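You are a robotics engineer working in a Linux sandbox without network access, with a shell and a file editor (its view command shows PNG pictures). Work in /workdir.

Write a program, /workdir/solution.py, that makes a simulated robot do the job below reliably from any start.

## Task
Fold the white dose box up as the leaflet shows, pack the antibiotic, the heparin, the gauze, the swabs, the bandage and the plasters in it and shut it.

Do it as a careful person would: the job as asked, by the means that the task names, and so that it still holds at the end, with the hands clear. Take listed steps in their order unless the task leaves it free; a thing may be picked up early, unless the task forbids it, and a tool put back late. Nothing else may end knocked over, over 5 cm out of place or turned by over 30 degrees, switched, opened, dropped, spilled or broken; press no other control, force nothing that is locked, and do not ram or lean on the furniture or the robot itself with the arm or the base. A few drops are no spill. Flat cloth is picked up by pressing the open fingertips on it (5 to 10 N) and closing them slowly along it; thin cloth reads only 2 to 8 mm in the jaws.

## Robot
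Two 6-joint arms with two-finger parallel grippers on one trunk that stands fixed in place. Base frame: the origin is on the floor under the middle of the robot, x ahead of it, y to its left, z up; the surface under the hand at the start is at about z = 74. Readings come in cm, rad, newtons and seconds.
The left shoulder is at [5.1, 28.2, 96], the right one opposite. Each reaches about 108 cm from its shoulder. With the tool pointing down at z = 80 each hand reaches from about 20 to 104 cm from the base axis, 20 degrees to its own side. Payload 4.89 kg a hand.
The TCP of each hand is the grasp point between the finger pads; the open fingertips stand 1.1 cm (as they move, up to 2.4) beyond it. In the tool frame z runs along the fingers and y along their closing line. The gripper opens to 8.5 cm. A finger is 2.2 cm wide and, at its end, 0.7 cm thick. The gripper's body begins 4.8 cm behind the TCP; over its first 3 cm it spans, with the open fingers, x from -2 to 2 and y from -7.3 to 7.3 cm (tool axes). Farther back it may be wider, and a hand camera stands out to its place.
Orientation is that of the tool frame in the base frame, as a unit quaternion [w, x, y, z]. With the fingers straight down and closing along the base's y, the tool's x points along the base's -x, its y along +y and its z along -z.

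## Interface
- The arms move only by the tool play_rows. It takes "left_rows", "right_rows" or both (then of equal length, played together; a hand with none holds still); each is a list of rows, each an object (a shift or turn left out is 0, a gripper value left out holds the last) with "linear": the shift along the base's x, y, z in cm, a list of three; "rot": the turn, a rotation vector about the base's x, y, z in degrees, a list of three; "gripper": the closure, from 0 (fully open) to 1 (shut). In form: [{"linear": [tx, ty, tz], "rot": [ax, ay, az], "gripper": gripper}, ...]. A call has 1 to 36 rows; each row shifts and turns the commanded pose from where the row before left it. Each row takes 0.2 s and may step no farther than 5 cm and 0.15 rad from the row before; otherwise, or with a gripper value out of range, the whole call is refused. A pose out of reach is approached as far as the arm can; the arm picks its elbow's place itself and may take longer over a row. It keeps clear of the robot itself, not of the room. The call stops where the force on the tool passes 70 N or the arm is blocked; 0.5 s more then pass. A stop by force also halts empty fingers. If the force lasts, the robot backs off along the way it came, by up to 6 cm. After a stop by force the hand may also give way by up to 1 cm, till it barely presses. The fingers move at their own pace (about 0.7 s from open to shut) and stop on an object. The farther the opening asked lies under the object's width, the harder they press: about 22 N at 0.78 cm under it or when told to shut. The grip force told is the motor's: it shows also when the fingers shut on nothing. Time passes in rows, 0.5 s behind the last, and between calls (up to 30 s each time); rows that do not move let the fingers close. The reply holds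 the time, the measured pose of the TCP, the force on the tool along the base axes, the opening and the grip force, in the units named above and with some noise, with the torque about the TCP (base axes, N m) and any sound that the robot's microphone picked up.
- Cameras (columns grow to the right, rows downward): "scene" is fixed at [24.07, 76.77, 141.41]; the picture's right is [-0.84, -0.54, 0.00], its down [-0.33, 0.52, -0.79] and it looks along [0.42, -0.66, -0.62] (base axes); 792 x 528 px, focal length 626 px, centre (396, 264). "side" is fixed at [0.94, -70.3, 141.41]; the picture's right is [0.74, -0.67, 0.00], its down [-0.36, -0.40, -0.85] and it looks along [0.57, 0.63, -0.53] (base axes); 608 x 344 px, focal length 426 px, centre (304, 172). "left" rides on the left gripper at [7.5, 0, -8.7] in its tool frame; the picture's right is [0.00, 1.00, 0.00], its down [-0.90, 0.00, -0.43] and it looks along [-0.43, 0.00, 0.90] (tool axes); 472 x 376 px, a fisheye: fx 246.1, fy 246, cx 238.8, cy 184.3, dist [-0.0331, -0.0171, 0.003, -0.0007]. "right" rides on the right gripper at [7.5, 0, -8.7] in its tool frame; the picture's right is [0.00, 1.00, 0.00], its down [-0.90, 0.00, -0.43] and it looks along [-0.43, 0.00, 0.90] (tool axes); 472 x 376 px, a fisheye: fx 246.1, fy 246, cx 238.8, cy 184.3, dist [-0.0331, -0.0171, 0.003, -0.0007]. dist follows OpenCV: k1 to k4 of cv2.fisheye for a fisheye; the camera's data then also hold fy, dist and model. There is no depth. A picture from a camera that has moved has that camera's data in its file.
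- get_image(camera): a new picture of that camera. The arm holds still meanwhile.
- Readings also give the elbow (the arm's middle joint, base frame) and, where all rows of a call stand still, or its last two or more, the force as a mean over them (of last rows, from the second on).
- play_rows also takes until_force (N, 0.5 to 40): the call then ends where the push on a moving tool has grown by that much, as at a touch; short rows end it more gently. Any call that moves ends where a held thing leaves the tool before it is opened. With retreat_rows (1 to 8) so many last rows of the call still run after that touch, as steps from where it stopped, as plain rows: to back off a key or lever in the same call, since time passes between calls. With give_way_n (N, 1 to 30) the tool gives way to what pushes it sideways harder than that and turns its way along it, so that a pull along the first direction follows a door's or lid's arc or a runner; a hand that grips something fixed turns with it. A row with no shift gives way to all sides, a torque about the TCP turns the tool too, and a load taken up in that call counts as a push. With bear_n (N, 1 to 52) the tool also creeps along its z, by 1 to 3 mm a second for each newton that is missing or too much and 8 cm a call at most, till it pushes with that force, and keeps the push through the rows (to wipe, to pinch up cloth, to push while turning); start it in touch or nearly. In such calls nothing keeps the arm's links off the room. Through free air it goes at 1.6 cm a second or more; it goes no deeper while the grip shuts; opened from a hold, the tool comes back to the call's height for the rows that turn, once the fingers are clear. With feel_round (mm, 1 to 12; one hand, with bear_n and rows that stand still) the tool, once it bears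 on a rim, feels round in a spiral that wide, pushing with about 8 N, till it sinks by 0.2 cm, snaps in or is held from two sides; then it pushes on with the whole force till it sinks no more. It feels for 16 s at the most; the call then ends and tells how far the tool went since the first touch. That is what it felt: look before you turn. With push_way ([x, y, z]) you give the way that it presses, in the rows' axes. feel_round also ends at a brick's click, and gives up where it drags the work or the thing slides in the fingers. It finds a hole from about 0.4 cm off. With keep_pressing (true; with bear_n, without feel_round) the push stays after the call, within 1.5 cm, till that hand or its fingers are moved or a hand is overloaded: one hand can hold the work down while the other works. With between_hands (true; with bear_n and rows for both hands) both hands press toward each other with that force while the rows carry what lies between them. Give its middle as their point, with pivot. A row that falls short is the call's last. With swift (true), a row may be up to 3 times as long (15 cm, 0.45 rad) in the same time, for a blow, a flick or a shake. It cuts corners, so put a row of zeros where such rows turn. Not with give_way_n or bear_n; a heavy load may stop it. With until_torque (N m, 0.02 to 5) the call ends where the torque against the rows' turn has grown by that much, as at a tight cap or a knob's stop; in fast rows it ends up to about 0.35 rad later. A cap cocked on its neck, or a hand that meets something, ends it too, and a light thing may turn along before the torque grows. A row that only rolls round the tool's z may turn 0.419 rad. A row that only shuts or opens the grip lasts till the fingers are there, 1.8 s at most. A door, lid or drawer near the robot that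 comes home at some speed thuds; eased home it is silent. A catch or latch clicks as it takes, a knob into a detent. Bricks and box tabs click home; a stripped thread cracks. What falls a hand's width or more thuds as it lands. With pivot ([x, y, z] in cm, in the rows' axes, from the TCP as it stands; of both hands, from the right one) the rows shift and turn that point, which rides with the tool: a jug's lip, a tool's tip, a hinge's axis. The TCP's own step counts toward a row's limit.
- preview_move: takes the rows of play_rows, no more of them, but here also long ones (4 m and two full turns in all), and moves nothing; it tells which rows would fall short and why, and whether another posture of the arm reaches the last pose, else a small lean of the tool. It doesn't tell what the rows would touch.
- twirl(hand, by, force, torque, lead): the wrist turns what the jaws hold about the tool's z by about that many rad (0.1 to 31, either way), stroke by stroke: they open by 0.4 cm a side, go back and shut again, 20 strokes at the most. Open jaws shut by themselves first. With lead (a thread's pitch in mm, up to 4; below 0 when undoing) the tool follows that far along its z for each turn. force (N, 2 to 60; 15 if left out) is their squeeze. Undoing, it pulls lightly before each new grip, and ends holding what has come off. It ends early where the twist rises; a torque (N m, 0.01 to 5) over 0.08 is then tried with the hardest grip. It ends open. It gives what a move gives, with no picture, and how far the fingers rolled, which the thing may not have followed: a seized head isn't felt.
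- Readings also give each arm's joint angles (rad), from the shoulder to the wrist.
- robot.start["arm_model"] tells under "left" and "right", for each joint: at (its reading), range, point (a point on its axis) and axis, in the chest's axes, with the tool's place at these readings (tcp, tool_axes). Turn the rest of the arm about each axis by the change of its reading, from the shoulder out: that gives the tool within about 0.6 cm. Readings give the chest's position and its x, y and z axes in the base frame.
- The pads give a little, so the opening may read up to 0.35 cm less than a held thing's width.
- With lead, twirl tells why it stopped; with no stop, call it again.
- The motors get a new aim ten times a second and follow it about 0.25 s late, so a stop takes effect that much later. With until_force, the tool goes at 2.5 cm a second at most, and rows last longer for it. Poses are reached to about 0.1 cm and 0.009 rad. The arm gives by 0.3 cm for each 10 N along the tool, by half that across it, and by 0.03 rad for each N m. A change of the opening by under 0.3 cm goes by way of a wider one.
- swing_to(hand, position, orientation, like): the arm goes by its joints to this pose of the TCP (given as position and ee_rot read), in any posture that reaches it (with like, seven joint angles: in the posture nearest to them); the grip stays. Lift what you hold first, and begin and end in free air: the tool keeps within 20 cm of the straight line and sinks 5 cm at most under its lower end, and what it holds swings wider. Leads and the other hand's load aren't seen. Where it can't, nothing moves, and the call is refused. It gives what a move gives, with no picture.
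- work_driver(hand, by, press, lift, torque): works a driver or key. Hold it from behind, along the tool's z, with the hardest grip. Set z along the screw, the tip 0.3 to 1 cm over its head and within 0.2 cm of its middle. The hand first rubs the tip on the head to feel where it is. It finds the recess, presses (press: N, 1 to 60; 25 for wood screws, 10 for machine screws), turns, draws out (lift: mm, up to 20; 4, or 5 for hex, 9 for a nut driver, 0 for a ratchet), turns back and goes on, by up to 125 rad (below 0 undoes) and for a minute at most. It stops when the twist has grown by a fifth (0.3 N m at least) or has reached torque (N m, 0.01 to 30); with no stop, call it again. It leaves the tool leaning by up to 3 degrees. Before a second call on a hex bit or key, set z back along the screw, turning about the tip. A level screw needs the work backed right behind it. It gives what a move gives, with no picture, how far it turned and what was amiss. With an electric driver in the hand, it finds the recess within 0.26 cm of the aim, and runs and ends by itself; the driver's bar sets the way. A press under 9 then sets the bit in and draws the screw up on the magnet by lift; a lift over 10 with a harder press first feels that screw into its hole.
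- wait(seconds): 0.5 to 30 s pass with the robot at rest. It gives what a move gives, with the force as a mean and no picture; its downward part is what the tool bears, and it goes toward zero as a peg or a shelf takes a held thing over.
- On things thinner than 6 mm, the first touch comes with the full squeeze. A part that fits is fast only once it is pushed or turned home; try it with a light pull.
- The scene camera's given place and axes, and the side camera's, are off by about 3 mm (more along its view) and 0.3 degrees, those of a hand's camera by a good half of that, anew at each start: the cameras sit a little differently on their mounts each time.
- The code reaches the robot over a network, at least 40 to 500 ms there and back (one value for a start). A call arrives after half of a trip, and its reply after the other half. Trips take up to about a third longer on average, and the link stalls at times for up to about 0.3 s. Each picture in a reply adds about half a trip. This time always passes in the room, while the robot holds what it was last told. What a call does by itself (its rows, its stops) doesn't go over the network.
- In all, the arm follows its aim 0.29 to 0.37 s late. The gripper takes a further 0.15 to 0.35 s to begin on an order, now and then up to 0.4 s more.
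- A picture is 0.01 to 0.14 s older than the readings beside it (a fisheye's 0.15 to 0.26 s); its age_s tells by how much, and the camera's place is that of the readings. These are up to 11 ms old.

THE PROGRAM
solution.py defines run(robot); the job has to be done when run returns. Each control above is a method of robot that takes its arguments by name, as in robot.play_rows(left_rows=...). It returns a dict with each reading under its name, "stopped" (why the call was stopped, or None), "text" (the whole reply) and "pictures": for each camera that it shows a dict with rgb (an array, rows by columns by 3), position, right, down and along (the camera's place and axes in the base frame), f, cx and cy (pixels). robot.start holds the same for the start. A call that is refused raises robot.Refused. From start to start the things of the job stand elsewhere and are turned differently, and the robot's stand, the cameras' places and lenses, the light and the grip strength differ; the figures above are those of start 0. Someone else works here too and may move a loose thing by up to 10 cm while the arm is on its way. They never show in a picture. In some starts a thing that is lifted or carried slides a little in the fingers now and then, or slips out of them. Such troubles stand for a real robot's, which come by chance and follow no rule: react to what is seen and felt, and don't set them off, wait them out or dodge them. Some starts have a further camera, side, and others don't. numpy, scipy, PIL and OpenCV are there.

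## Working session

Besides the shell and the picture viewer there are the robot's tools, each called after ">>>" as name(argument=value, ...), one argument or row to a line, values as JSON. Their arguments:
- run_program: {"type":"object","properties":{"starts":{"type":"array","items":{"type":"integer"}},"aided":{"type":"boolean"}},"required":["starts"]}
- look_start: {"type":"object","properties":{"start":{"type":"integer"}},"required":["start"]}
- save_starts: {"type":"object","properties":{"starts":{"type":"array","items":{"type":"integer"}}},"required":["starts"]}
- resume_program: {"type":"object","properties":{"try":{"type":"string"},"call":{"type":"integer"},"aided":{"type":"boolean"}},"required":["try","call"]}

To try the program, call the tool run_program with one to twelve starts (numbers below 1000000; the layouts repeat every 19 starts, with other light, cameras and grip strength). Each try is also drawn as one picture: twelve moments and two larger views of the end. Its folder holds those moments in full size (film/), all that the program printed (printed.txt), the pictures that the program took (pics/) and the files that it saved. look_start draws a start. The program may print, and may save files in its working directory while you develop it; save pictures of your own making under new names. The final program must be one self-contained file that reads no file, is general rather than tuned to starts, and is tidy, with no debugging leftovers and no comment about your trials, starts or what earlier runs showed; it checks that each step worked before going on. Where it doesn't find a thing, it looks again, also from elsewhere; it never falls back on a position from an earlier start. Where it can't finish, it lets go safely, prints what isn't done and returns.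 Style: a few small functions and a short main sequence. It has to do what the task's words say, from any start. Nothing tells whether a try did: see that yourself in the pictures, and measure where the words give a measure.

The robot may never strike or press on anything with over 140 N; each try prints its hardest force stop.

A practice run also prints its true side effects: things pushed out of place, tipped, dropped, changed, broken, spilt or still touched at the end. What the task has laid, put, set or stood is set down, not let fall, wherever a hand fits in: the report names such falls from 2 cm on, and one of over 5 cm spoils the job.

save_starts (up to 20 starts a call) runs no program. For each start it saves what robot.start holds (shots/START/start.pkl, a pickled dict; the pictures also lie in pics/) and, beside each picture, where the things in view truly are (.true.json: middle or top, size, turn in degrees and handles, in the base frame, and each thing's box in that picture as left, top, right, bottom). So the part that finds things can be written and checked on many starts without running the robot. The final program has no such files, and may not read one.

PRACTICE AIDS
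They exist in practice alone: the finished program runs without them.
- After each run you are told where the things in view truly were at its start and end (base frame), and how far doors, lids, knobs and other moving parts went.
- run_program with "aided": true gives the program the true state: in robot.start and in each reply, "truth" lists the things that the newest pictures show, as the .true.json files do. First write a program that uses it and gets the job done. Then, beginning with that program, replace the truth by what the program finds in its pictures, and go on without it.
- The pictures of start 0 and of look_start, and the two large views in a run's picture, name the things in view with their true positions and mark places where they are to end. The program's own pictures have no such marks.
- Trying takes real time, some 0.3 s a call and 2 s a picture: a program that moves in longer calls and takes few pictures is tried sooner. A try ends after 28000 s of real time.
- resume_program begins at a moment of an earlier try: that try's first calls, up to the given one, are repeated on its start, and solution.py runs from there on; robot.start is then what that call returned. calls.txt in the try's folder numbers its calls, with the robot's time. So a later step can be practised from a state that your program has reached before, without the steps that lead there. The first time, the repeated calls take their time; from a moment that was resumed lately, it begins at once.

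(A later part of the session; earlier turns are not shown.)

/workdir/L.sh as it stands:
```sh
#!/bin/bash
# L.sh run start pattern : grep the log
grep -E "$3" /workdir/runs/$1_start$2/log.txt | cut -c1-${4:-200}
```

```bash
cd /workdir && ./L.sh 053 10 "lift_lid|raise_back|swing_lid|press_lid|hold_front|pry.*r\(-?0\.|fit|shows" 165 | cut -d' ' -f1,3- | sed 's/o0.0[0-9] //; s/err/e/' | head -90; ./L.sh 053 10 "INJ|grip|carry|set_down" 120 | head -14
```

```text
#1 lift_lid:1037 r(-0.02 -40.16 18.08) F(-0.4 0.1 -0.3) | e(0.00 0.00 0.0) iw100 fw90 wt79 lfe90 rfe90 ls90 rs89 lbe89 
#2 pry:821 r(-0.60 -39.85 0.37) F(0.5 0.3 -0.1) | e(0.00 0.00 -0.1) iw100 fw90 wt79 lfe90 rfe90 ls90 rs89 
#3 pry:822.bear5 r(-0.56 -39.89 0.02) F(-1.1 -1.8 5.8) | e(0.00 0.00 -0.2) iw100 fw90 wt79 lfe90 rfe90 ls90 rs89 
#4 pry:826.bear10 r(-0.50 -39.11 0.01) F(0.6 -3.2 6.4) | e(-0.10 0.00 -0.2) iw100 fw90 wt79 lfe90 rfe90 ls90 rs89 
#5 pry:828 r(-0.66 -38.41 4.04) F(0.4 -0.8 -0.5) | e(-0.10 0.00 -0.2) iw100 fw90 wt79 lfe90 rfe90 ls90 rs89 
#6 lift_lid:1041 r(-0.02 -38.26 3.94) F(0.3 -0.6 -1.4) | e(-0.10 0.00 -0.2) iw100 fw90 wt79 lfe90 rfe90 ls90 rs89 
#7 lift_lid:1041 r(0.06 -37.64 3.49) F(-0.2 0.4 0.3) | e(-0.10 0.00 -0.2) iw100 fw90 wt79 lfe90 rfe90 ls90 rs89 
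#8 lift_lid:1041 r(-0.03 -36.39 3.42) F(0.2 0.3 0.2) | e(-0.10 0.00 -0.2) iw100 fw90 wt79 lfe90 rfe90 ls90 rs89 
#9 lift_lid:1043 r(-0.01 -15.49 15.89) F(0.4 -0.2 0.1) | e(-0.10 0.00 -0.2) iw100 fw90 wt79 lfe90 rfe90 ls90 rs89 lbe89 
#10 lift_lid:1043 r(-0.10 -9.89 16.87) F(-0.5 -0.2 0.1) | e(-0.10 0.00 -0.0) iw100 fw90 wt79 lfe90 rfe90 ls90 rs89 lbe89 
#11 raise_back_wall:1050.wait l(0.15 2.13 0.83) F(-5.9 0.7 44.4) r(-0.08 -9.87 16.89) F(-0.1 -0.4 0.1) o0.00 | e(-0.10 0.00 -0.0) iw100 fw90 wt79 lfe90
#12 raise_back_wall:1051 r(0.20 -43.97 20.21) F(-0.0 -0.4 0.1) | e(-0.10 0.00 -0.0) iw100 fw90 wt79 lfe90 rfe90 ls90 rs89 lbe89 
#13 raise_back_wall:1053.look r(-0.12 -35.99 18.69) F(0.3 0.1 -0.1) | e(-0.10 0.00 -0.0) iw100 fw90 wt79 lfe90 rfe90 ls90 rs89 lbe89 
  shows #14 raise_back_wall:1053 False iw100 fw90 wt79 lfe90 rfe90 ls90 rs89 lbe89
  fit #16 locate:467 (70.8 6.8 2.1) q0.73 e(0.03 0.32 0.2) iw100 fw90 wt79 lfe90 rfe90 ls90 rs89 lbe89
#17 lift_lid:1037 r(-0.02 -40.00 18.03) F(-0.4 0.6 -0.4) | e(0.03 0.32 0.2) iw100 fw90 wt79 lfe90 rfe90 ls90 rs89 lbe89 
#18 pry:821 r(-0.49 -39.84 0.40) F(0.4 -0.0 -0.9) | e(0.03 0.32 0.1) iw100 fw90 wt79 lfe90 rfe90 ls90 rs89 
#19 pry:822.bear5 r(-0.55 -39.86 0.02) F(-3.7 -2.0 7.9) | e(0.03 0.32 0.1) iw100 fw90 wt79 lfe90 rfe90 ls90 rs89 
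#20 pry:826.bear12 r(-0.48 -39.18 0.03) F(-3.2 -11.8 6.0) | e(0.03 0.32 0.1) iw100 fw90 wt79 lfe90 rfe90 ls90 rs89 
#21 pry:828 r(-0.50 -38.74 4.15) F(-0.9 -13.1 1.4) | e(-0.08 0.22 0.1) iw100 fw90 wt79 lfe90 rfe90 ls90 rs89 
#22 lift_lid:1041 r(-0.02 -38.41 4.00) F(0.4 -6.0 0.7) | e(-0.08 0.22 -0.3) iw100 fw90 wt79 lfe90 rfe90 ls90 rs89 
#23 lift_lid:1041 r(-0.03 -37.68 3.69) F(-0.4 -0.8 -0.2) | e(-0.08 0.22 -0.3) iw100 fw90 wt79 lfe90 rfe90 ls90 rs89 
#24 lift_lid:1041 r(-0.02 -36.80 3.37) F(-0.2 -0.3 -0.7) | e(-0.08 0.22 -0.3) iw100 fw90 wt79 lfe90 rfe90 ls90 rs89 
#25 lift_lid:1043 r(0.07 -15.58 15.94) F(0.1 -1.0 0.2) | e(-0.08 0.22 -0.2) lid10 iw100 fw90 wt79 lf1 lfe90 rfe90 ls90 
#26 lift_lid:1043 r(-0.03 -9.76 16.86) F(0.1 -1.1 0.1) | e(-0.08 0.22 -0.3) lid10 iw100 fw90 wt79 lf1 lfe90 rfe90 ls90 
#27 raise_back_wall:1050.wait l(0.18 1.97 0.85) F(-2.0 3.0 42.9) r(-0.04 -9.75 16.86) F(-0.1 -0.8 -0.3) o0.00 | e(-0.08 0.22 -0.3) lid10 iw100 fw90 wt7
#28 raise_back_wall:1051 r(-0.07 -43.97 20.09) F(0.9 -0.4 0.6) | e(-0.18 0.23 -0.3) iw100 fw90 wt79 lfe90 rfe90 ls90 rs89 lf1 
#29 raise_back_wall:1053.look r(0.01 -35.97 18.85) F(0.3 -1.0 -0.7) | e(-0.17 0.23 -0.4) iw100 fw90 wt79 lf1 lfe90 rfe90 ls90 rs89 
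  shows #30 raise_back_wall:1053 True iw100 fw90 wt79 lf1 lfe90 rfe90 ls90 rs89
#31 raise_back_wall:1058 r(0.13 -23.67 0.66) F(0.2 -0.4 -0.5) | e(-0.18 0.23 -0.3) lid-3 iw100 fw90 wt79 lfe90 rfe90 bw3 ls90 
#32 raise_back_wall:1060.bear5 r(0.08 -23.65 0.27) F(-1.8 1.7 5.0) | e(-0.18 0.23 -0.3) iw100 fw90 wt79 lfe90 rfe90 ls90 
#33 raise_back_wall:1061.wait l(0.20 1.95 0.85) F(-2.1 2.9 42.4) r(0.08 -23.65 0.27) F(-1.9 0.7 5.6) o0.00 | e(-0.18 0.23 -0.3) iw100 fw90 wt79 lfe90 r
#34 raise_back_wall:1062.rise r(0.13 -23.55 11.79) F(0.2 0.1 -0.2) | e(-0.17 0.23 -0.3) iw100 fw90 wt79 lfe90 rfe90 ls90 rs89 
  fit #42 locate:467 (70.8 6.9 2.8) q0.80 e(-0.07 0.34 0.2) lf1 rbe89 lbe89 rs89
#43 pry:821 r(17.10 -26.70 0.32) F(0.3 -0.1 0.4) | e(-0.07 0.34 0.2) lf1 rbe89 lbe89 ls90 
#44 pry:822.bear5 r(17.13 -26.71 0.02) F(-2.1 -0.4 4.9) | e(-0.07 0.34 0.2) lf1 rbe89 lbe89 ls90 
#45 pry:826.bear16 r(16.28 -26.75 0.04) F(14.7 1.3 2.1) | e(-0.07 0.34 0.2) lf1 rbe89 lbe89 ls90 
#46 pry:828 r(14.79 -26.74 3.51) F(12.5 1.3 6.7) | e(-0.07 0.34 0.2) llw49 lf1 rbe89 lbe89 rs89 
  shows #51 crease:856 True llw99 lf1 rbe89 lbe89 rs89
  fit #53 locate:467 (70.8 6.9 2.9) q0.77 e(-0.19 0.31 0.4) llw99 lf1 rbe89 lbe89 rs89
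#54 pry:821 r(-16.85 -26.69 0.58) F(-0.3 0.5 0.0) | e(-0.19 0.31 0.4) llw99 lf1 rbe89 lbe89 rs89 
#55 pry:822.bear5 r(-16.85 -26.73 -0.24) F(-0.1 -0.7 -0.7) | e(-0.19 0.31 0.4) llw99 lf1 rbe89 lbe89 rs89 
#56 pry:825 r(-17.12 -26.62 0.04) F(0.5 -0.2 -0.4) | e(-0.19 0.31 0.4) llw99 lf1 rbe89 lbe89 rs89 
#57 pry:826.bear16 r(-16.06 -26.66 0.03) F(-16.6 -2.6 3.1) | e(-0.39 0.42 0.3) llw99 lf1 bw1 rbe89 lbe89 rs89 
#58 pry:828 r(-14.48 -26.59 3.51) F(-13.4 1.6 7.3) | e(-0.39 0.42 0.2) rlw49 llw99 lf1 bw1 rbe89 lbe89 rs89 
  shows #63 crease:856 True rlw96 llw99 lf1 bw1 rbe89 lbe89 rs89
  fit #71 locate:467 (70.9 7.0 2.7) q1.00 e(-0.04 0.43 0.1) rbe89 lbe89 llw99 rlw96 lf1 ls90
#72 pry:821 r(-0.66 -39.76 0.61) F(0.5 -0.3 0.4) | e(-0.04 0.43 0.1) lf1 lbe89 rbe89 llw99 rlw96 ls90 
#73 pry:822.bear5 r(-0.62 -39.78 0.02) F(-3.0 -1.4 7.7) | e(-0.04 0.43 0.1) lf1 lbe89 rbe89 llw99 rlw96 ls90 
#74 pry:826.bear16 r(-0.55 -39.22 0.02) F(-0.9 -15.7 7.3) | e(-0.04 0.43 0.1) lf1 lbe89 rbe89 llw99 rlw96 ls90 
#75 pry:828 r(-0.51 -37.49 3.61) F(3.9 -11.6 7.6) | e(-0.04 0.33 -0.0) lf53 lbe89 rbe89 llw99 rlw96 ls90 
  shows #80 crease:856 True lbe89 rbe89 llw99 rlw96 lf79 ls90
  fit #86 locate:467 (71.1 6.6 2.5) q0.79 e(0.10 -0.06 0.0) wt79 iw100 ls90 fw90 lfe90 lbe89 rs89 rfe90
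  fit #100 locate:467 (71.1 6.7 2.6) q0.88 e(0.11 -0.05 0.0) wt79 ls90 iw100 fw90 lbe89 lfe90 rs89 rbe89
  fit #113 locate:467 (71.1 6.7 2.5) q0.88 e(0.11 -0.05 0.0) wt79 ls90 iw100 fw90 lfe90 lbe89 rs89 rfe90
  fit #126 locate:467 (71.1 6.7 2.6) q0.88 e(0.14 -0.03 0.1) wt79 ls90 iw100 fw90 lfe90 lbe89 rs89 rfe90
  fit #140 locate:467 (71.0 7.1 2.9) q0.86 e(0.05 0.18 0.1) wt79 ls90 iw100 fw90 lbe89 lfe90 rs89 rbe89
  fit #153 locate:467 (71.0 7.1 3.0) q0.90 e(0.06 0.17 0.1) wt79 ls90 iw100 fw90 lfe90 lbe89 rs89 rfe90
  fit #166 locate:467 (71.0 7.1 3.0) q0.89 e(0.04 0.19 0.2) wt79 iw100 ls90 fw90 lfe90 lbe89 rs89 rfe90
  fit #169 locate:467 (71.1 6.8 2.8) q0.78 e(0.10 -0.10 -0.1) wt79 iw100 fw90 ls90 lfe90 rfe90 lbe89 rs89
#170 hold_front:1120 l(4.11 9.43 6.77) F(-0.6 -0.3 0.7) | e(0.10 -0.10 -0.1) wt79 iw100 lfe90 fw90 ls90 rfe90 rs89 lbe89 
#171 hold_front:1121.hold_down18 l(4.09 9.41 5.62) F(-4.9 0.4 19.6) | e(0.10 -0.10 0.0) wt79 iw100 lfe90 fw90 ls90 rfe90 rs89 lbe89 
#172 lift_lid:1037 r(0.03 -35.29 18.01) F(0.2 0.2 0.7) | e(0.10 -0.10 -0.0) wt79 iw100 lfe90 fw90 ls90 rfe90 lf79 rs89 
#173 pry:821 r(-0.73 -35.40 0.73) F(-3.1 -3.0 11.5) | e(0.10 -0.10 -0.1) lf78 wt79 iw100 lfe90 fw90 lid-2 ls90 rfe90 
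#174 pry:822.bear5 r(-0.73 -35.36 0.77) F(-0.3 -1.0 4.2) | e(0.10 -0.10 -0.1) lf79 wt79 iw100 lfe90 fw90 lid-2 ls90 rfe90 
#175 pry:826.bear7 r(-0.72 -34.64 0.87) F(0.2 -0.7 6.0) | e(0.00 -0.10 0.0) lf88 wt79 iw100 lfe90 fw90 lid-2 ls90 rfe90 
#176 pry:828 r(-0.79 -34.10 4.97) F(0.3 -0.4 -0.6) | e(0.00 -0.10 -0.0) lf89 wt79 iw100 lfe90 fw90 lid-2 ls90 rfe90 
#177 lift_lid:1041 r(0.02 -34.13 3.30) F(-1.3 -1.9 0.7) | e(0.00 -0.10 -0.2) lf94 wt79 iw100 lfe90 fw90 lid-2 ls90 rfe90 
#178 lift_lid:1041 r(0.06 -33.67 2.96) F(-0.1 -3.3 0.1) | e(0.00 -0.10 -0.2) lf106 wt79 iw100 lfe90 fw90 lid-1 ls90 rfe90 
#179 lift_lid:1041 r(-0.02 -32.41 2.81) F(-1.0 -3.0 0.6) | e(0.00 -0.10 -0.2) lf126 wt79 iw100 lfe90 fw90 lid-1 ls90 rfe90 
#180 lift_lid:1043 r(-0.05 -11.28 16.67) F(0.1 1.1 0.1) | e(0.00 -0.10 -0.1) wt79 iw100 lfe90 fw90 ls90 rfe90 rbe89 bw3 
#181 lift_lid:1043 r(0.00 -9.94 16.88) F(-0.2 0.2 -0.1) | e(0.00 -0.10 -0.1) wt79 iw100 lfe90 fw90 ls90 rfe90 rbe89 lbe89 
#182 swing_lid:1131 r(0.13 -3.44 15.18) F(0.3 -0.3 -0.3) | e(0.00 -0.10 -0.1) wt79 iw100 lfe90 fw90 ls90 rfe90 lbe89 rbe89 
#183 swing_lid:1131 r(-0.06 -2.06 14.39) F(0.1 0.6 0.4) | e(0.00 -0.10 0.0) wt79 iw100 lfe90 fw90 ls90 rfe90 rbe89 lbe89 
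#184 swing_lid:1131 r(0.02 -0.89 13.51) F(-0.0 -0.9 -0.3) | e(0.00 -0.10 0.0) wt79 iw100 lfe90 fw90 ls90 rfe90 lbe89 rbe89 
#185 swing_lid:1131 r(0.05 0.32 12.40) F(-0.4 0.6 0.6) | e(0.00 -0.10 -0.1) wt79 iw100 lfe90 fw90 ls90 rfe90 rs89 lbe89 
#186 swing_lid:1131 r(-0.03 1.56 11.14) F(-0.6 1.0 0.1) | e(0.00 -0.10 -0.1) wt79 iw100 lfe90 fw90 ls90 rfe90 rs89 rbe89 
#187 swing_lid:1131 r(-0.02 2.28 9.74) F(1.2 0.1 0.0) | e(0.00 -0.10 -0.1) wt79 iw100 lfe90 fw90 ls90 rfe90 rs89 rbe89 
#188 swing_lid:1131 r(-0.07 2.56 8.57) F(0.0 0.3 -0.1) | e(0.00 -0.10 -0.1) wt79 iw100 lfe90 fw90 ls90 rfe90 rs89 rbe89 
#189 swing_lid:1131 r(0.10 2.85 7.48) F(-0.2 0.0 -0.4) | e(0.00 -0.10 -0.1) wt79 iw100 lfe90 fw90 ls90 rs89 rfe90 lbe89 
#192 press_lid:1139 r(-0.05 2.67 4.42) F(-0.8 -0.4 -0.3) | e(0.00 -0.10 -0.1) wt79 iw100 fw90 rs89 ls90 rfe90 lfe90 rbe89 
#193 press_lid:1143.rise r(0.01 2.55 13.96) F(-0.2 -0.7 0.2) | e(0.00 -0.10 -0.1) wt79 iw100 fw90 ls90 rs89 rfe90 lfe90 lbe89 
  fit #197 locate:467 (71.2 6.8 2.8) q0.82 e(0.11 -0.08 -0.0) wt79 iw100 fw90 ls90 lfe90 lbe89 rfe90 rs89
#198 hold_front:1120 l(4.09 9.52 6.56) F(0.6 -0.0 0.3) | e(0.11 -0.08 -0.0) wt79 lfe90 iw100 fw90 ls90 rfe90 rs89 lbe89 
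#199 hold_front:1121.hold_down18 l(4.14 9.49 5.60) F(-4.4 -0.3 17.7) | e(0.11 -0.08 -0.0) wt79 lfe90 iw100 fw90 ls90 rfe90 rs89 lbe89 
#200 lift_lid:1037 r(-0.05 -35.37 18.17) F(0.2 0.2 -0.2) | e(0.11 -0.08 -0.1) wt79 lfe90 iw100 fw90 ls90 rfe90 lf79 rs89 
#201 pry:821 r(-0.59 -35.26 0.76) F(-2.4 -1.8 8.8) | e(0.11 -0.08 -0.0) lf80 wt79 lfe90 iw100 fw90 lid-2 ls90 rfe90 
#202 pry:822.bear5 r(-0.58 -35.28 0.77) F(-1.5 -1.5 4.7) | e(0.11 -0.08 -0.0) lf80 wt79 lfe90 iw100 fw90 lid-2 ls90 rfe90 
#203 pry:826.bear9 r(-0.57 -34.42 0.89) F(0.2 -8.8 5.8) | e(0.11 -0.08 -0.0) lf91 wt79 lfe90 iw100 fw90 lid-2 ls90 rfe90 
#204 pry:828 r(-0.64 -33.77 4.99) F(0.3 -5.7 0.9) | e(0.11 -0.18 0.1) lf94 wt79 lfe90 iw100 fw90 lid-1 ls90 rfe90 
#91 550.7 grip:613 l(18.28 30.42 8.40) F(0.1 0.4 -0.2) o5.23 | err(0.10 -0.06 -0.0) lfe90 lf79 wt79 fw90 iw100 ls90 rlw9
#92 554.8 grip:614 l(18.31 30.29 0.23) F(-0.5 -0.1 -1.0) o5.23 | err(0.10 -0.06 -0.0) lfe90 fw90 wt79 lf79 iw100 ls90 rf
#93 556.3 grip:617 l(18.21 30.23 0.25) F(-0.3 -0.5 -0.5) o3.57 g12 | err(0.10 -0.06 -0.0) lfe90 fw90 wt79 iw100 lf79 ls9
#94 557.7 grip:619 l(18.20 30.23 3.48) F(0.5 -0.1 -0.7) o3.57 g12 | err(0.10 -0.06 -0.0) lfe90 fw90 wt79 lf79 iw100 ls90
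#95 562.4 carry:657 l(0.89 -4.79 7.56) F(-0.6 0.2 -1.1) o3.57 g12 | err(0.10 -0.06 0.0) lbe89 rbe89 ls90 wt79 rs89 iw100
#96 566.7 set_down:647 l(1.11 -4.81 0.53) F(0.3 -0.0 1.7) o3.57 g12 | err(0.10 -0.06 0.0) lbe89 rbe89 ls90 rs89 iw100 wt
#104 583.3 grip:613 l(-3.76 36.16 8.41) F(0.2 -0.4 0.2) o4.80 | err(0.11 -0.05 -0.0) wt79 fw90 lf79 rfe90 iw100 lfe90 rl
#105 587.4 grip:614 l(-3.68 35.90 0.37) F(0.8 0.5 -0.1) o4.80 | err(0.11 -0.05 -0.0) fw90 wt79 rfe90 iw100 lf79 lfe90 rl
#106 588.9 grip:617 l(-3.43 36.02 0.37) F(-0.1 0.0 -0.1) o3.19 g11 | err(0.11 -0.05 -0.0) fw90 wt79 rfe90 iw100 lf79 lfe
#107 590.2 grip:619 l(-3.55 35.83 3.41) F(0.2 0.4 1.0) o3.19 g11 | err(0.11 -0.05 -0.0) fw90 wt79 rfe90 iw100 lf79 lfe90
#108 594.0 carry:657 l(1.08 3.57 7.48) F(0.3 0.8 -0.4) o3.19 g11 | err(0.11 -0.05 0.0) wt79 iw100 fw90 lfe90 ls90 rfe90 
#109 598.2 set_down:647 l(1.13 3.41 0.67) F(-0.1 -0.3 1.2) o3.19 g11 | err(0.11 -0.05 0.0) iw100 fw90 wt79 lfe90 ls90 rf
#117 616.2 grip:613 l(20.98 43.34 8.56) F(-0.2 -0.2 -0.5) o5.77 | err(0.11 -0.05 -0.0) lf79 rlw96 llw99 lfe90 wt79 fw90 
#118 620.3 grip:614 l(21.04 43.22 0.42) F(-0.7 0.4 0.9) o5.77 | err(0.11 -0.05 -0.0) lf79 rlw96 lfe90 llw99 fw90 wt79 iw
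```

```bash
cd /workdir && wc -l src/*.py && cat src/a_head.py src/c_bot.py
```

```text
  126 src/a_head.py
  203 src/b_see.py
  144 src/c_bot.py
  303 src/d_room.py
  305 src/e_fold.py
  123 src/f_pack.py
  106 src/z_dev.py
 1310 total
"""Fold the white dose box, pack the six packs in it and shut it.

Lengths are in cm, angles in degrees. The box frame has its origin under the middle of the
box's floor; U points along the front wall, away from the robot, V to the front wall.
"""
from itertools import product

import cv2
import numpy as np
from scipy.spatial.transform import Rotation as Rot

TABLE = 74.0
CARD = 0.3
TIP = 2.4                       # from the TCP to the end of the shut fingers
PAD = (1.1, 0.7)                # half width and half thickness of the shut fingers' end
JAWS = 8.5
GIVE = 0.02                     # how far an arm yields to each newton
EYE = (7.5, 11.1)               # the hand camera: beside the fingers, above their end
HANDS = {'left': 1, 'right': -1}
U, V, UP = np.eye(3)
BACK = np.array([0, -9.65, CARD / 2])       # on the crease between the floor and the back wall
DOWN = Rot.from_quat([0, 1, 0, 0])

# Half of the flat blank's outline (u > 0), panel by panel, from the front to the lid's flap.
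FRONT_EDGE = [(0, 20.85), (4.3, 20.85), (4.6, 21.15), (7.7, 21.15), (8.0, 20.85), (10.6, 20.85), (10.9, 15.65)]
SIDE_EDGE = [(11.6, 15.3), (15.3, 15.3), (16.4, 13.4), (16.5, 0), (16.4, -13.4), (15.3, -15.3), (11.6, -15.3)]
WING_EDGE = [(10.75, -15.65), (11.95, -16.0), (13.15, -17.2), (15.3, -20.4), (15.3, -31.0), (10.75, -32.7)]
FLAP_EDGE = [(10.3, -33.25), (9.1, -38.0), (0, -38.0)]
RIM_EDGE = [(0, 9.8), (11.0, 9.8), (11.0, -9.0)]
# The line on which card stands up once the box is folded and its lid lies open.
WALLS = [(-11.15, -9.4, 0), (-11.15, 9.4, 0), (11.15, 9.4, 0), (11.15, -9.4, 0), (-11.15, -9.4, 0),
         (-10.75, -33.3, 0), (10.75, -33.3, 0), (11.15, -9.4, 0)]
# Half of the room that the blank and the fingers need on the table.
WORK_EDGE = [(0, 26), (4, 26), (12.5, 22.5), (21, 16), (21, -16), (19.5, -30), (11, -39.5), (4, -42), (0, -42)]

# Where the left camera looks from (x, y, turn): first, and when that has not shown everything.
SURVEYS = [[(52, 20, 0), (68, 42, 0)], [(42, 36, 20), (76, 52, 10)], [(66, 20, 20), (56, 58, -15)], [(50, 50, 40), (76, 34, 35)]]

# name: hue range, size, place in the box (u, v, direction of the long side)
PACKS = {
    'antibiotic': ((39, 70), (7.0, 3.6, 2.2), (1.0, -4.8, 90)),
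    'heparin': ((195, 232), (8.0, 3.2, 2.0), (1.0, 3.4, 90)),
    'gauze': ((105, 158), (8.0, 4.2, 2.0), (-5.6, 3.3, 0)),
    'swabs': ((-20, 12), (5.4, 4.8, 2.2), (6.6, 3.3, 0)),
    'bandage': ((14, 38), (6.0, 4.0, 2.4), (6.6, -3.7, 0)),
    'plasters': ((240, 285), (7.5, 4.5, 1.8), (-5.6, -3.7, 0)),
}


class Failed(Exception):
    """A step that did not work and that the program cannot mend."""


# ---------------------------------------------------------------- geometry

def vec(*values):
    return np.array(values, float)


def cs(angle):
    return np.cos(np.radians(angle)), np.sin(np.radians(angle))


def rx(angle):
    return Rot.from_euler('x', angle, degrees=True)


def ry(angle):
    return Rot.from_euler('y', angle, degrees=True)


def rz(angle):
    return Rot.from_euler('z', angle, degrees=True)


def wrap(angle, period=180):
    return (angle + period / 2) % period - period / 2


class Frame:
    """A place and a turn on the table."""

    def __init__(self, x=0.0, y=0.0, yaw=0.0):
        self.x, self.y, self.yaw = float(x), float(y), float(yaw)
        self.origin, self.turn = vec(x, y, TABLE), rz(yaw)

    def to_base(self, points):
        return np.asarray(points, float) @ self.turn.as_matrix().T + self.origin

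    def to_local(self, points):
        return (np.asarray(points, float) - self.origin) @ self.turn.as_matrix()

    def moved(self, u, v, turn=0.0):
        return Frame(*self.to_base((u, v, 0))[:2], self.yaw + turn)


def apart(one, other):
    return np.hypot(one.x - other.x, one.y - other.y)


def mirrored(half):
    return np.array([(u, v, 0) for u, v in half] + [(-u, v, 0) for u, v in half[::-1]])


def edge_marks(*chains, z=CARD):
    """Points along half outlines and their mirror images, with their outward normals."""
    marks = []
    for chain in chains:
        for a, b in zip(chain, chain[1:]):
            a, b = vec(*a, z), vec(*b, z)
            length = np.linalg.norm(b - a)
            normal = np.cross(UP, b - a) / length
            for share in (np.arange(int(length / 0.8)) + 0.5) / max(1, int(length / 0.8)):
                marks += [((a + (b - a) * share) * flip, normal * flip) for flip in ((1, 1, 1), (-1, 1, 1))]
    return np.array(marks)


BLANK = mirrored(FRONT_EDGE + SIDE_EDGE + WING_EDGE + FLAP_EDGE)
WORK = mirrored(WORK_EDGE)
FLAT_MARKS = edge_marks(FRONT_EDGE, SIDE_EDGE, WING_EDGE, FLAP_EDGE)
END_MARKS = edge_marks(FRONT_EDGE, WING_EDGE[:4])
LID_MARKS = edge_marks(WING_EDGE, FLAP_EDGE)
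FLAP_MARKS = edge_marks(FLAP_EDGE)
RIM_MARKS = edge_marks(RIM_EDGE, z=5.55)


# ---------------------------------------------------------------- moving

UPRIGHT = Rot.identity()


def closure(opening):
    return float(np.clip(1 - opening / JAWS, 0, 1))


class Bot:
    """The two hands. A pose is the place of the shut fingers' end and their turn from straight down."""

    def __init__(self, robot):
        self.robot, self.state = robot, robot.start
        self.box, self.packs, self.leaflet, self.table = Frame(65, 0), {}, None, None
        self.aim, self.gains, self.mounts = {}, {}, {hand: np.zeros(6) for hand in HANDS}
        self.sounds, self.folded = '', False
        for hand in HANDS:
            self.sync(hand)

    def call(self, control, **arguments):
        self.state = getattr(self.robot, control)(**arguments)
        self.sounds += ''.join(line for line in self.state['text'].splitlines() if line.startswith('heard'))

    def sync(self, hand):
        """Take the measured pose for the one that the next row starts from."""
        w, x, y, z = self.state[hand + '_ee_rot']
        self.aim[hand] = (vec(*self.state[hand + '_position']), Rot.from_quat([x, y, z, w]))

    def tip(self, hand):
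        w, x, y, z = self.state[hand + '_ee_rot']
        return self.box.to_local(self.state[hand + '_position'] + Rot.from_quat([x, y, z, w]).apply(UP * TIP))

    def turn(self, hand):
        return self.box.turn.inv() * self.aim[hand][1] * DOWN.inv()

    def force(self, hand):
        return self.box.turn.inv().apply(self.state[hand + '_force'])

    def load(self, hand):
        return np.linalg.norm(self.force(hand))

    def opening(self, hand):
        return self.state[hand + '_opening']

    def path(self, hand, poses, step, frame):
        """The TCP's poses, one for each row, that take the fingers' end straight from pose to pose."""
        rows = [self.aim[hand]]
        for point, turn in poses:
            place, start = rows[-1]
            tip, goal = place + start.apply(UP * TIP), frame.to_base(point)
            swing = (frame.turn * turn * DOWN * start.inv()).as_rotvec()
            count = int(max(1, np.ceil(np.linalg.norm(goal - tip) / step), np.ceil(np.linalg.norm(swing) / 0.14)))
            for share in np.arange(1, count + 1) / count:
                now = Rot.from_rotvec(swing * share) * start
                rows.append((tip + (goal - tip) * share - now.apply(UP * TIP), now))
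        return rows[1:]

    def assume(self, hand, pose):
        """Let the next rows go on as if the hand had been sent to this pose."""
        self.aim[hand] = self.path(hand, [pose], 4, self.box)[-1]

    def row(self, hand, place, turn, grip):
        row = {'linear': (place - self.aim[hand][0]).tolist(),
               'rot': (turn * self.aim[hand][1].inv()).as_rotvec(degrees=True).tolist()}
        self.aim[hand] = (place, turn)
        return row if grip is None else {**row, 'gripper': float(grip)}

    def move_hands(self, poses, grip=None, step=4.0, frame=None, **options):
        """Move the hands through their poses, with one closure or one for each row. True if stopped."""
        paths = {hand: self.path(hand, poses[hand], step, frame or self.box) for hand in poses}
        count, grips = max(map(len, paths.values())), np.atleast_1d(grip)
        for first in range(0, count, 36):
            rows = {hand + '_rows': [self.row(hand, *path[min(k, len(path) - 1)], grips[min(k, len(grips) - 1)])
                                     for k in range(first, min(count, first + 36))] for hand, path in paths.items()}
            self.call('play_rows', **rows, **options)
            stopped = bool(self.state['stopped']) or 'out of reach' in self.state['text']
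            for hand in paths:
                if stopped or self.load(hand) < 2.5:
                    self.sync(hand)
            if stopped:
                break
        return stopped

    def move(self, hand, poses, grip=None, step=4.0, frame=None, **options):
        return self.move_hands({hand: poses}, grip, step, frame, **options)

    def bear(self, hand, force, way, rows, shift=np.zeros(3), **options):
        """Creep along a way till the hand pushes with that force. Later rows go on from where it got."""
        row = {'linear': self.box.turn.apply(shift / rows).tolist()}
        self.call('play_rows', **{hand + '_rows': [row] * rows}, bear_n=force,
                  push_way=self.box.turn.apply(way).tolist(), **options)

    def hold_down(self, hand, force):
        self.bear(hand, force, -UP, 8, keep_pressing=True)
        self.sync(hand)

    def rise(self, hand, height):
        """Go straight up; a hand that was pressing springs part of the way and needs a second move."""
        for _ in range(3):
            self.sync(hand)
            tip, turn = self.tip(hand), self.turn(hand)
            if tip[2] < height - 1:
                self.move(hand, [(tip + UP * min(2.5, height - tip[2]), turn), (vec(*tip[:2], height), turn)])

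    def wait(self, seconds):
        self.call('wait', seconds=seconds)

    def view(self, hand):
        picture = self.robot.get_image(camera=hand)['pictures'][hand]
        view = View(hand, picture, self.gains.get(hand), self.mounts[hand])
        self.gains[hand] = view.gains
        return view

    def look(self, eyes, frame=None, grip=1):
        """Pictures with each hand's camera at (u, v, height) and the hand turned by the fourth value."""
        poses = {hand: [(vec(u, v, height) + rz(turn).apply((EYE[0], 0, -EYE[1])), rz(turn))] * 3
                 for hand, (u, v, height, turn) in eyes.items()}
        self.move_hands(poses, grip, frame=frame)
        return [self.view(hand) for hand in eyes]

    def make_way(self, hand):
        """Park the other hand if it is over the box."""
        for other in HANDS.keys() - {hand}:
            if (self.tip(other)[1] + 8) * HANDS[other] < 30:
                self.park(other)

    def park(self, hand):
        self.rise(hand, 22)
        self.move(hand, [(vec(-4, 40 * HANDS[hand] - 8, 24), UPRIGHT)], grip=1)


def locate(bot, hand, marks, v, height=30):
    """Find the box anew by the marks, looking down on it, and from elsewhere if that fails."""
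    bot.rise(hand, 12)
    for u, higher, turn in ((-5, 0, 0), (-2, 4, -40 * HANDS[hand]), (-9, 10, 0)):
        views = bot.look({hand: (u, v, height + higher, turn)})
        box, share = find_frame(views, bot.box, marks)
        if share > 0.55:
            bot.box = box
            return views[0]
    raise Failed('the box is not to be seen')
```

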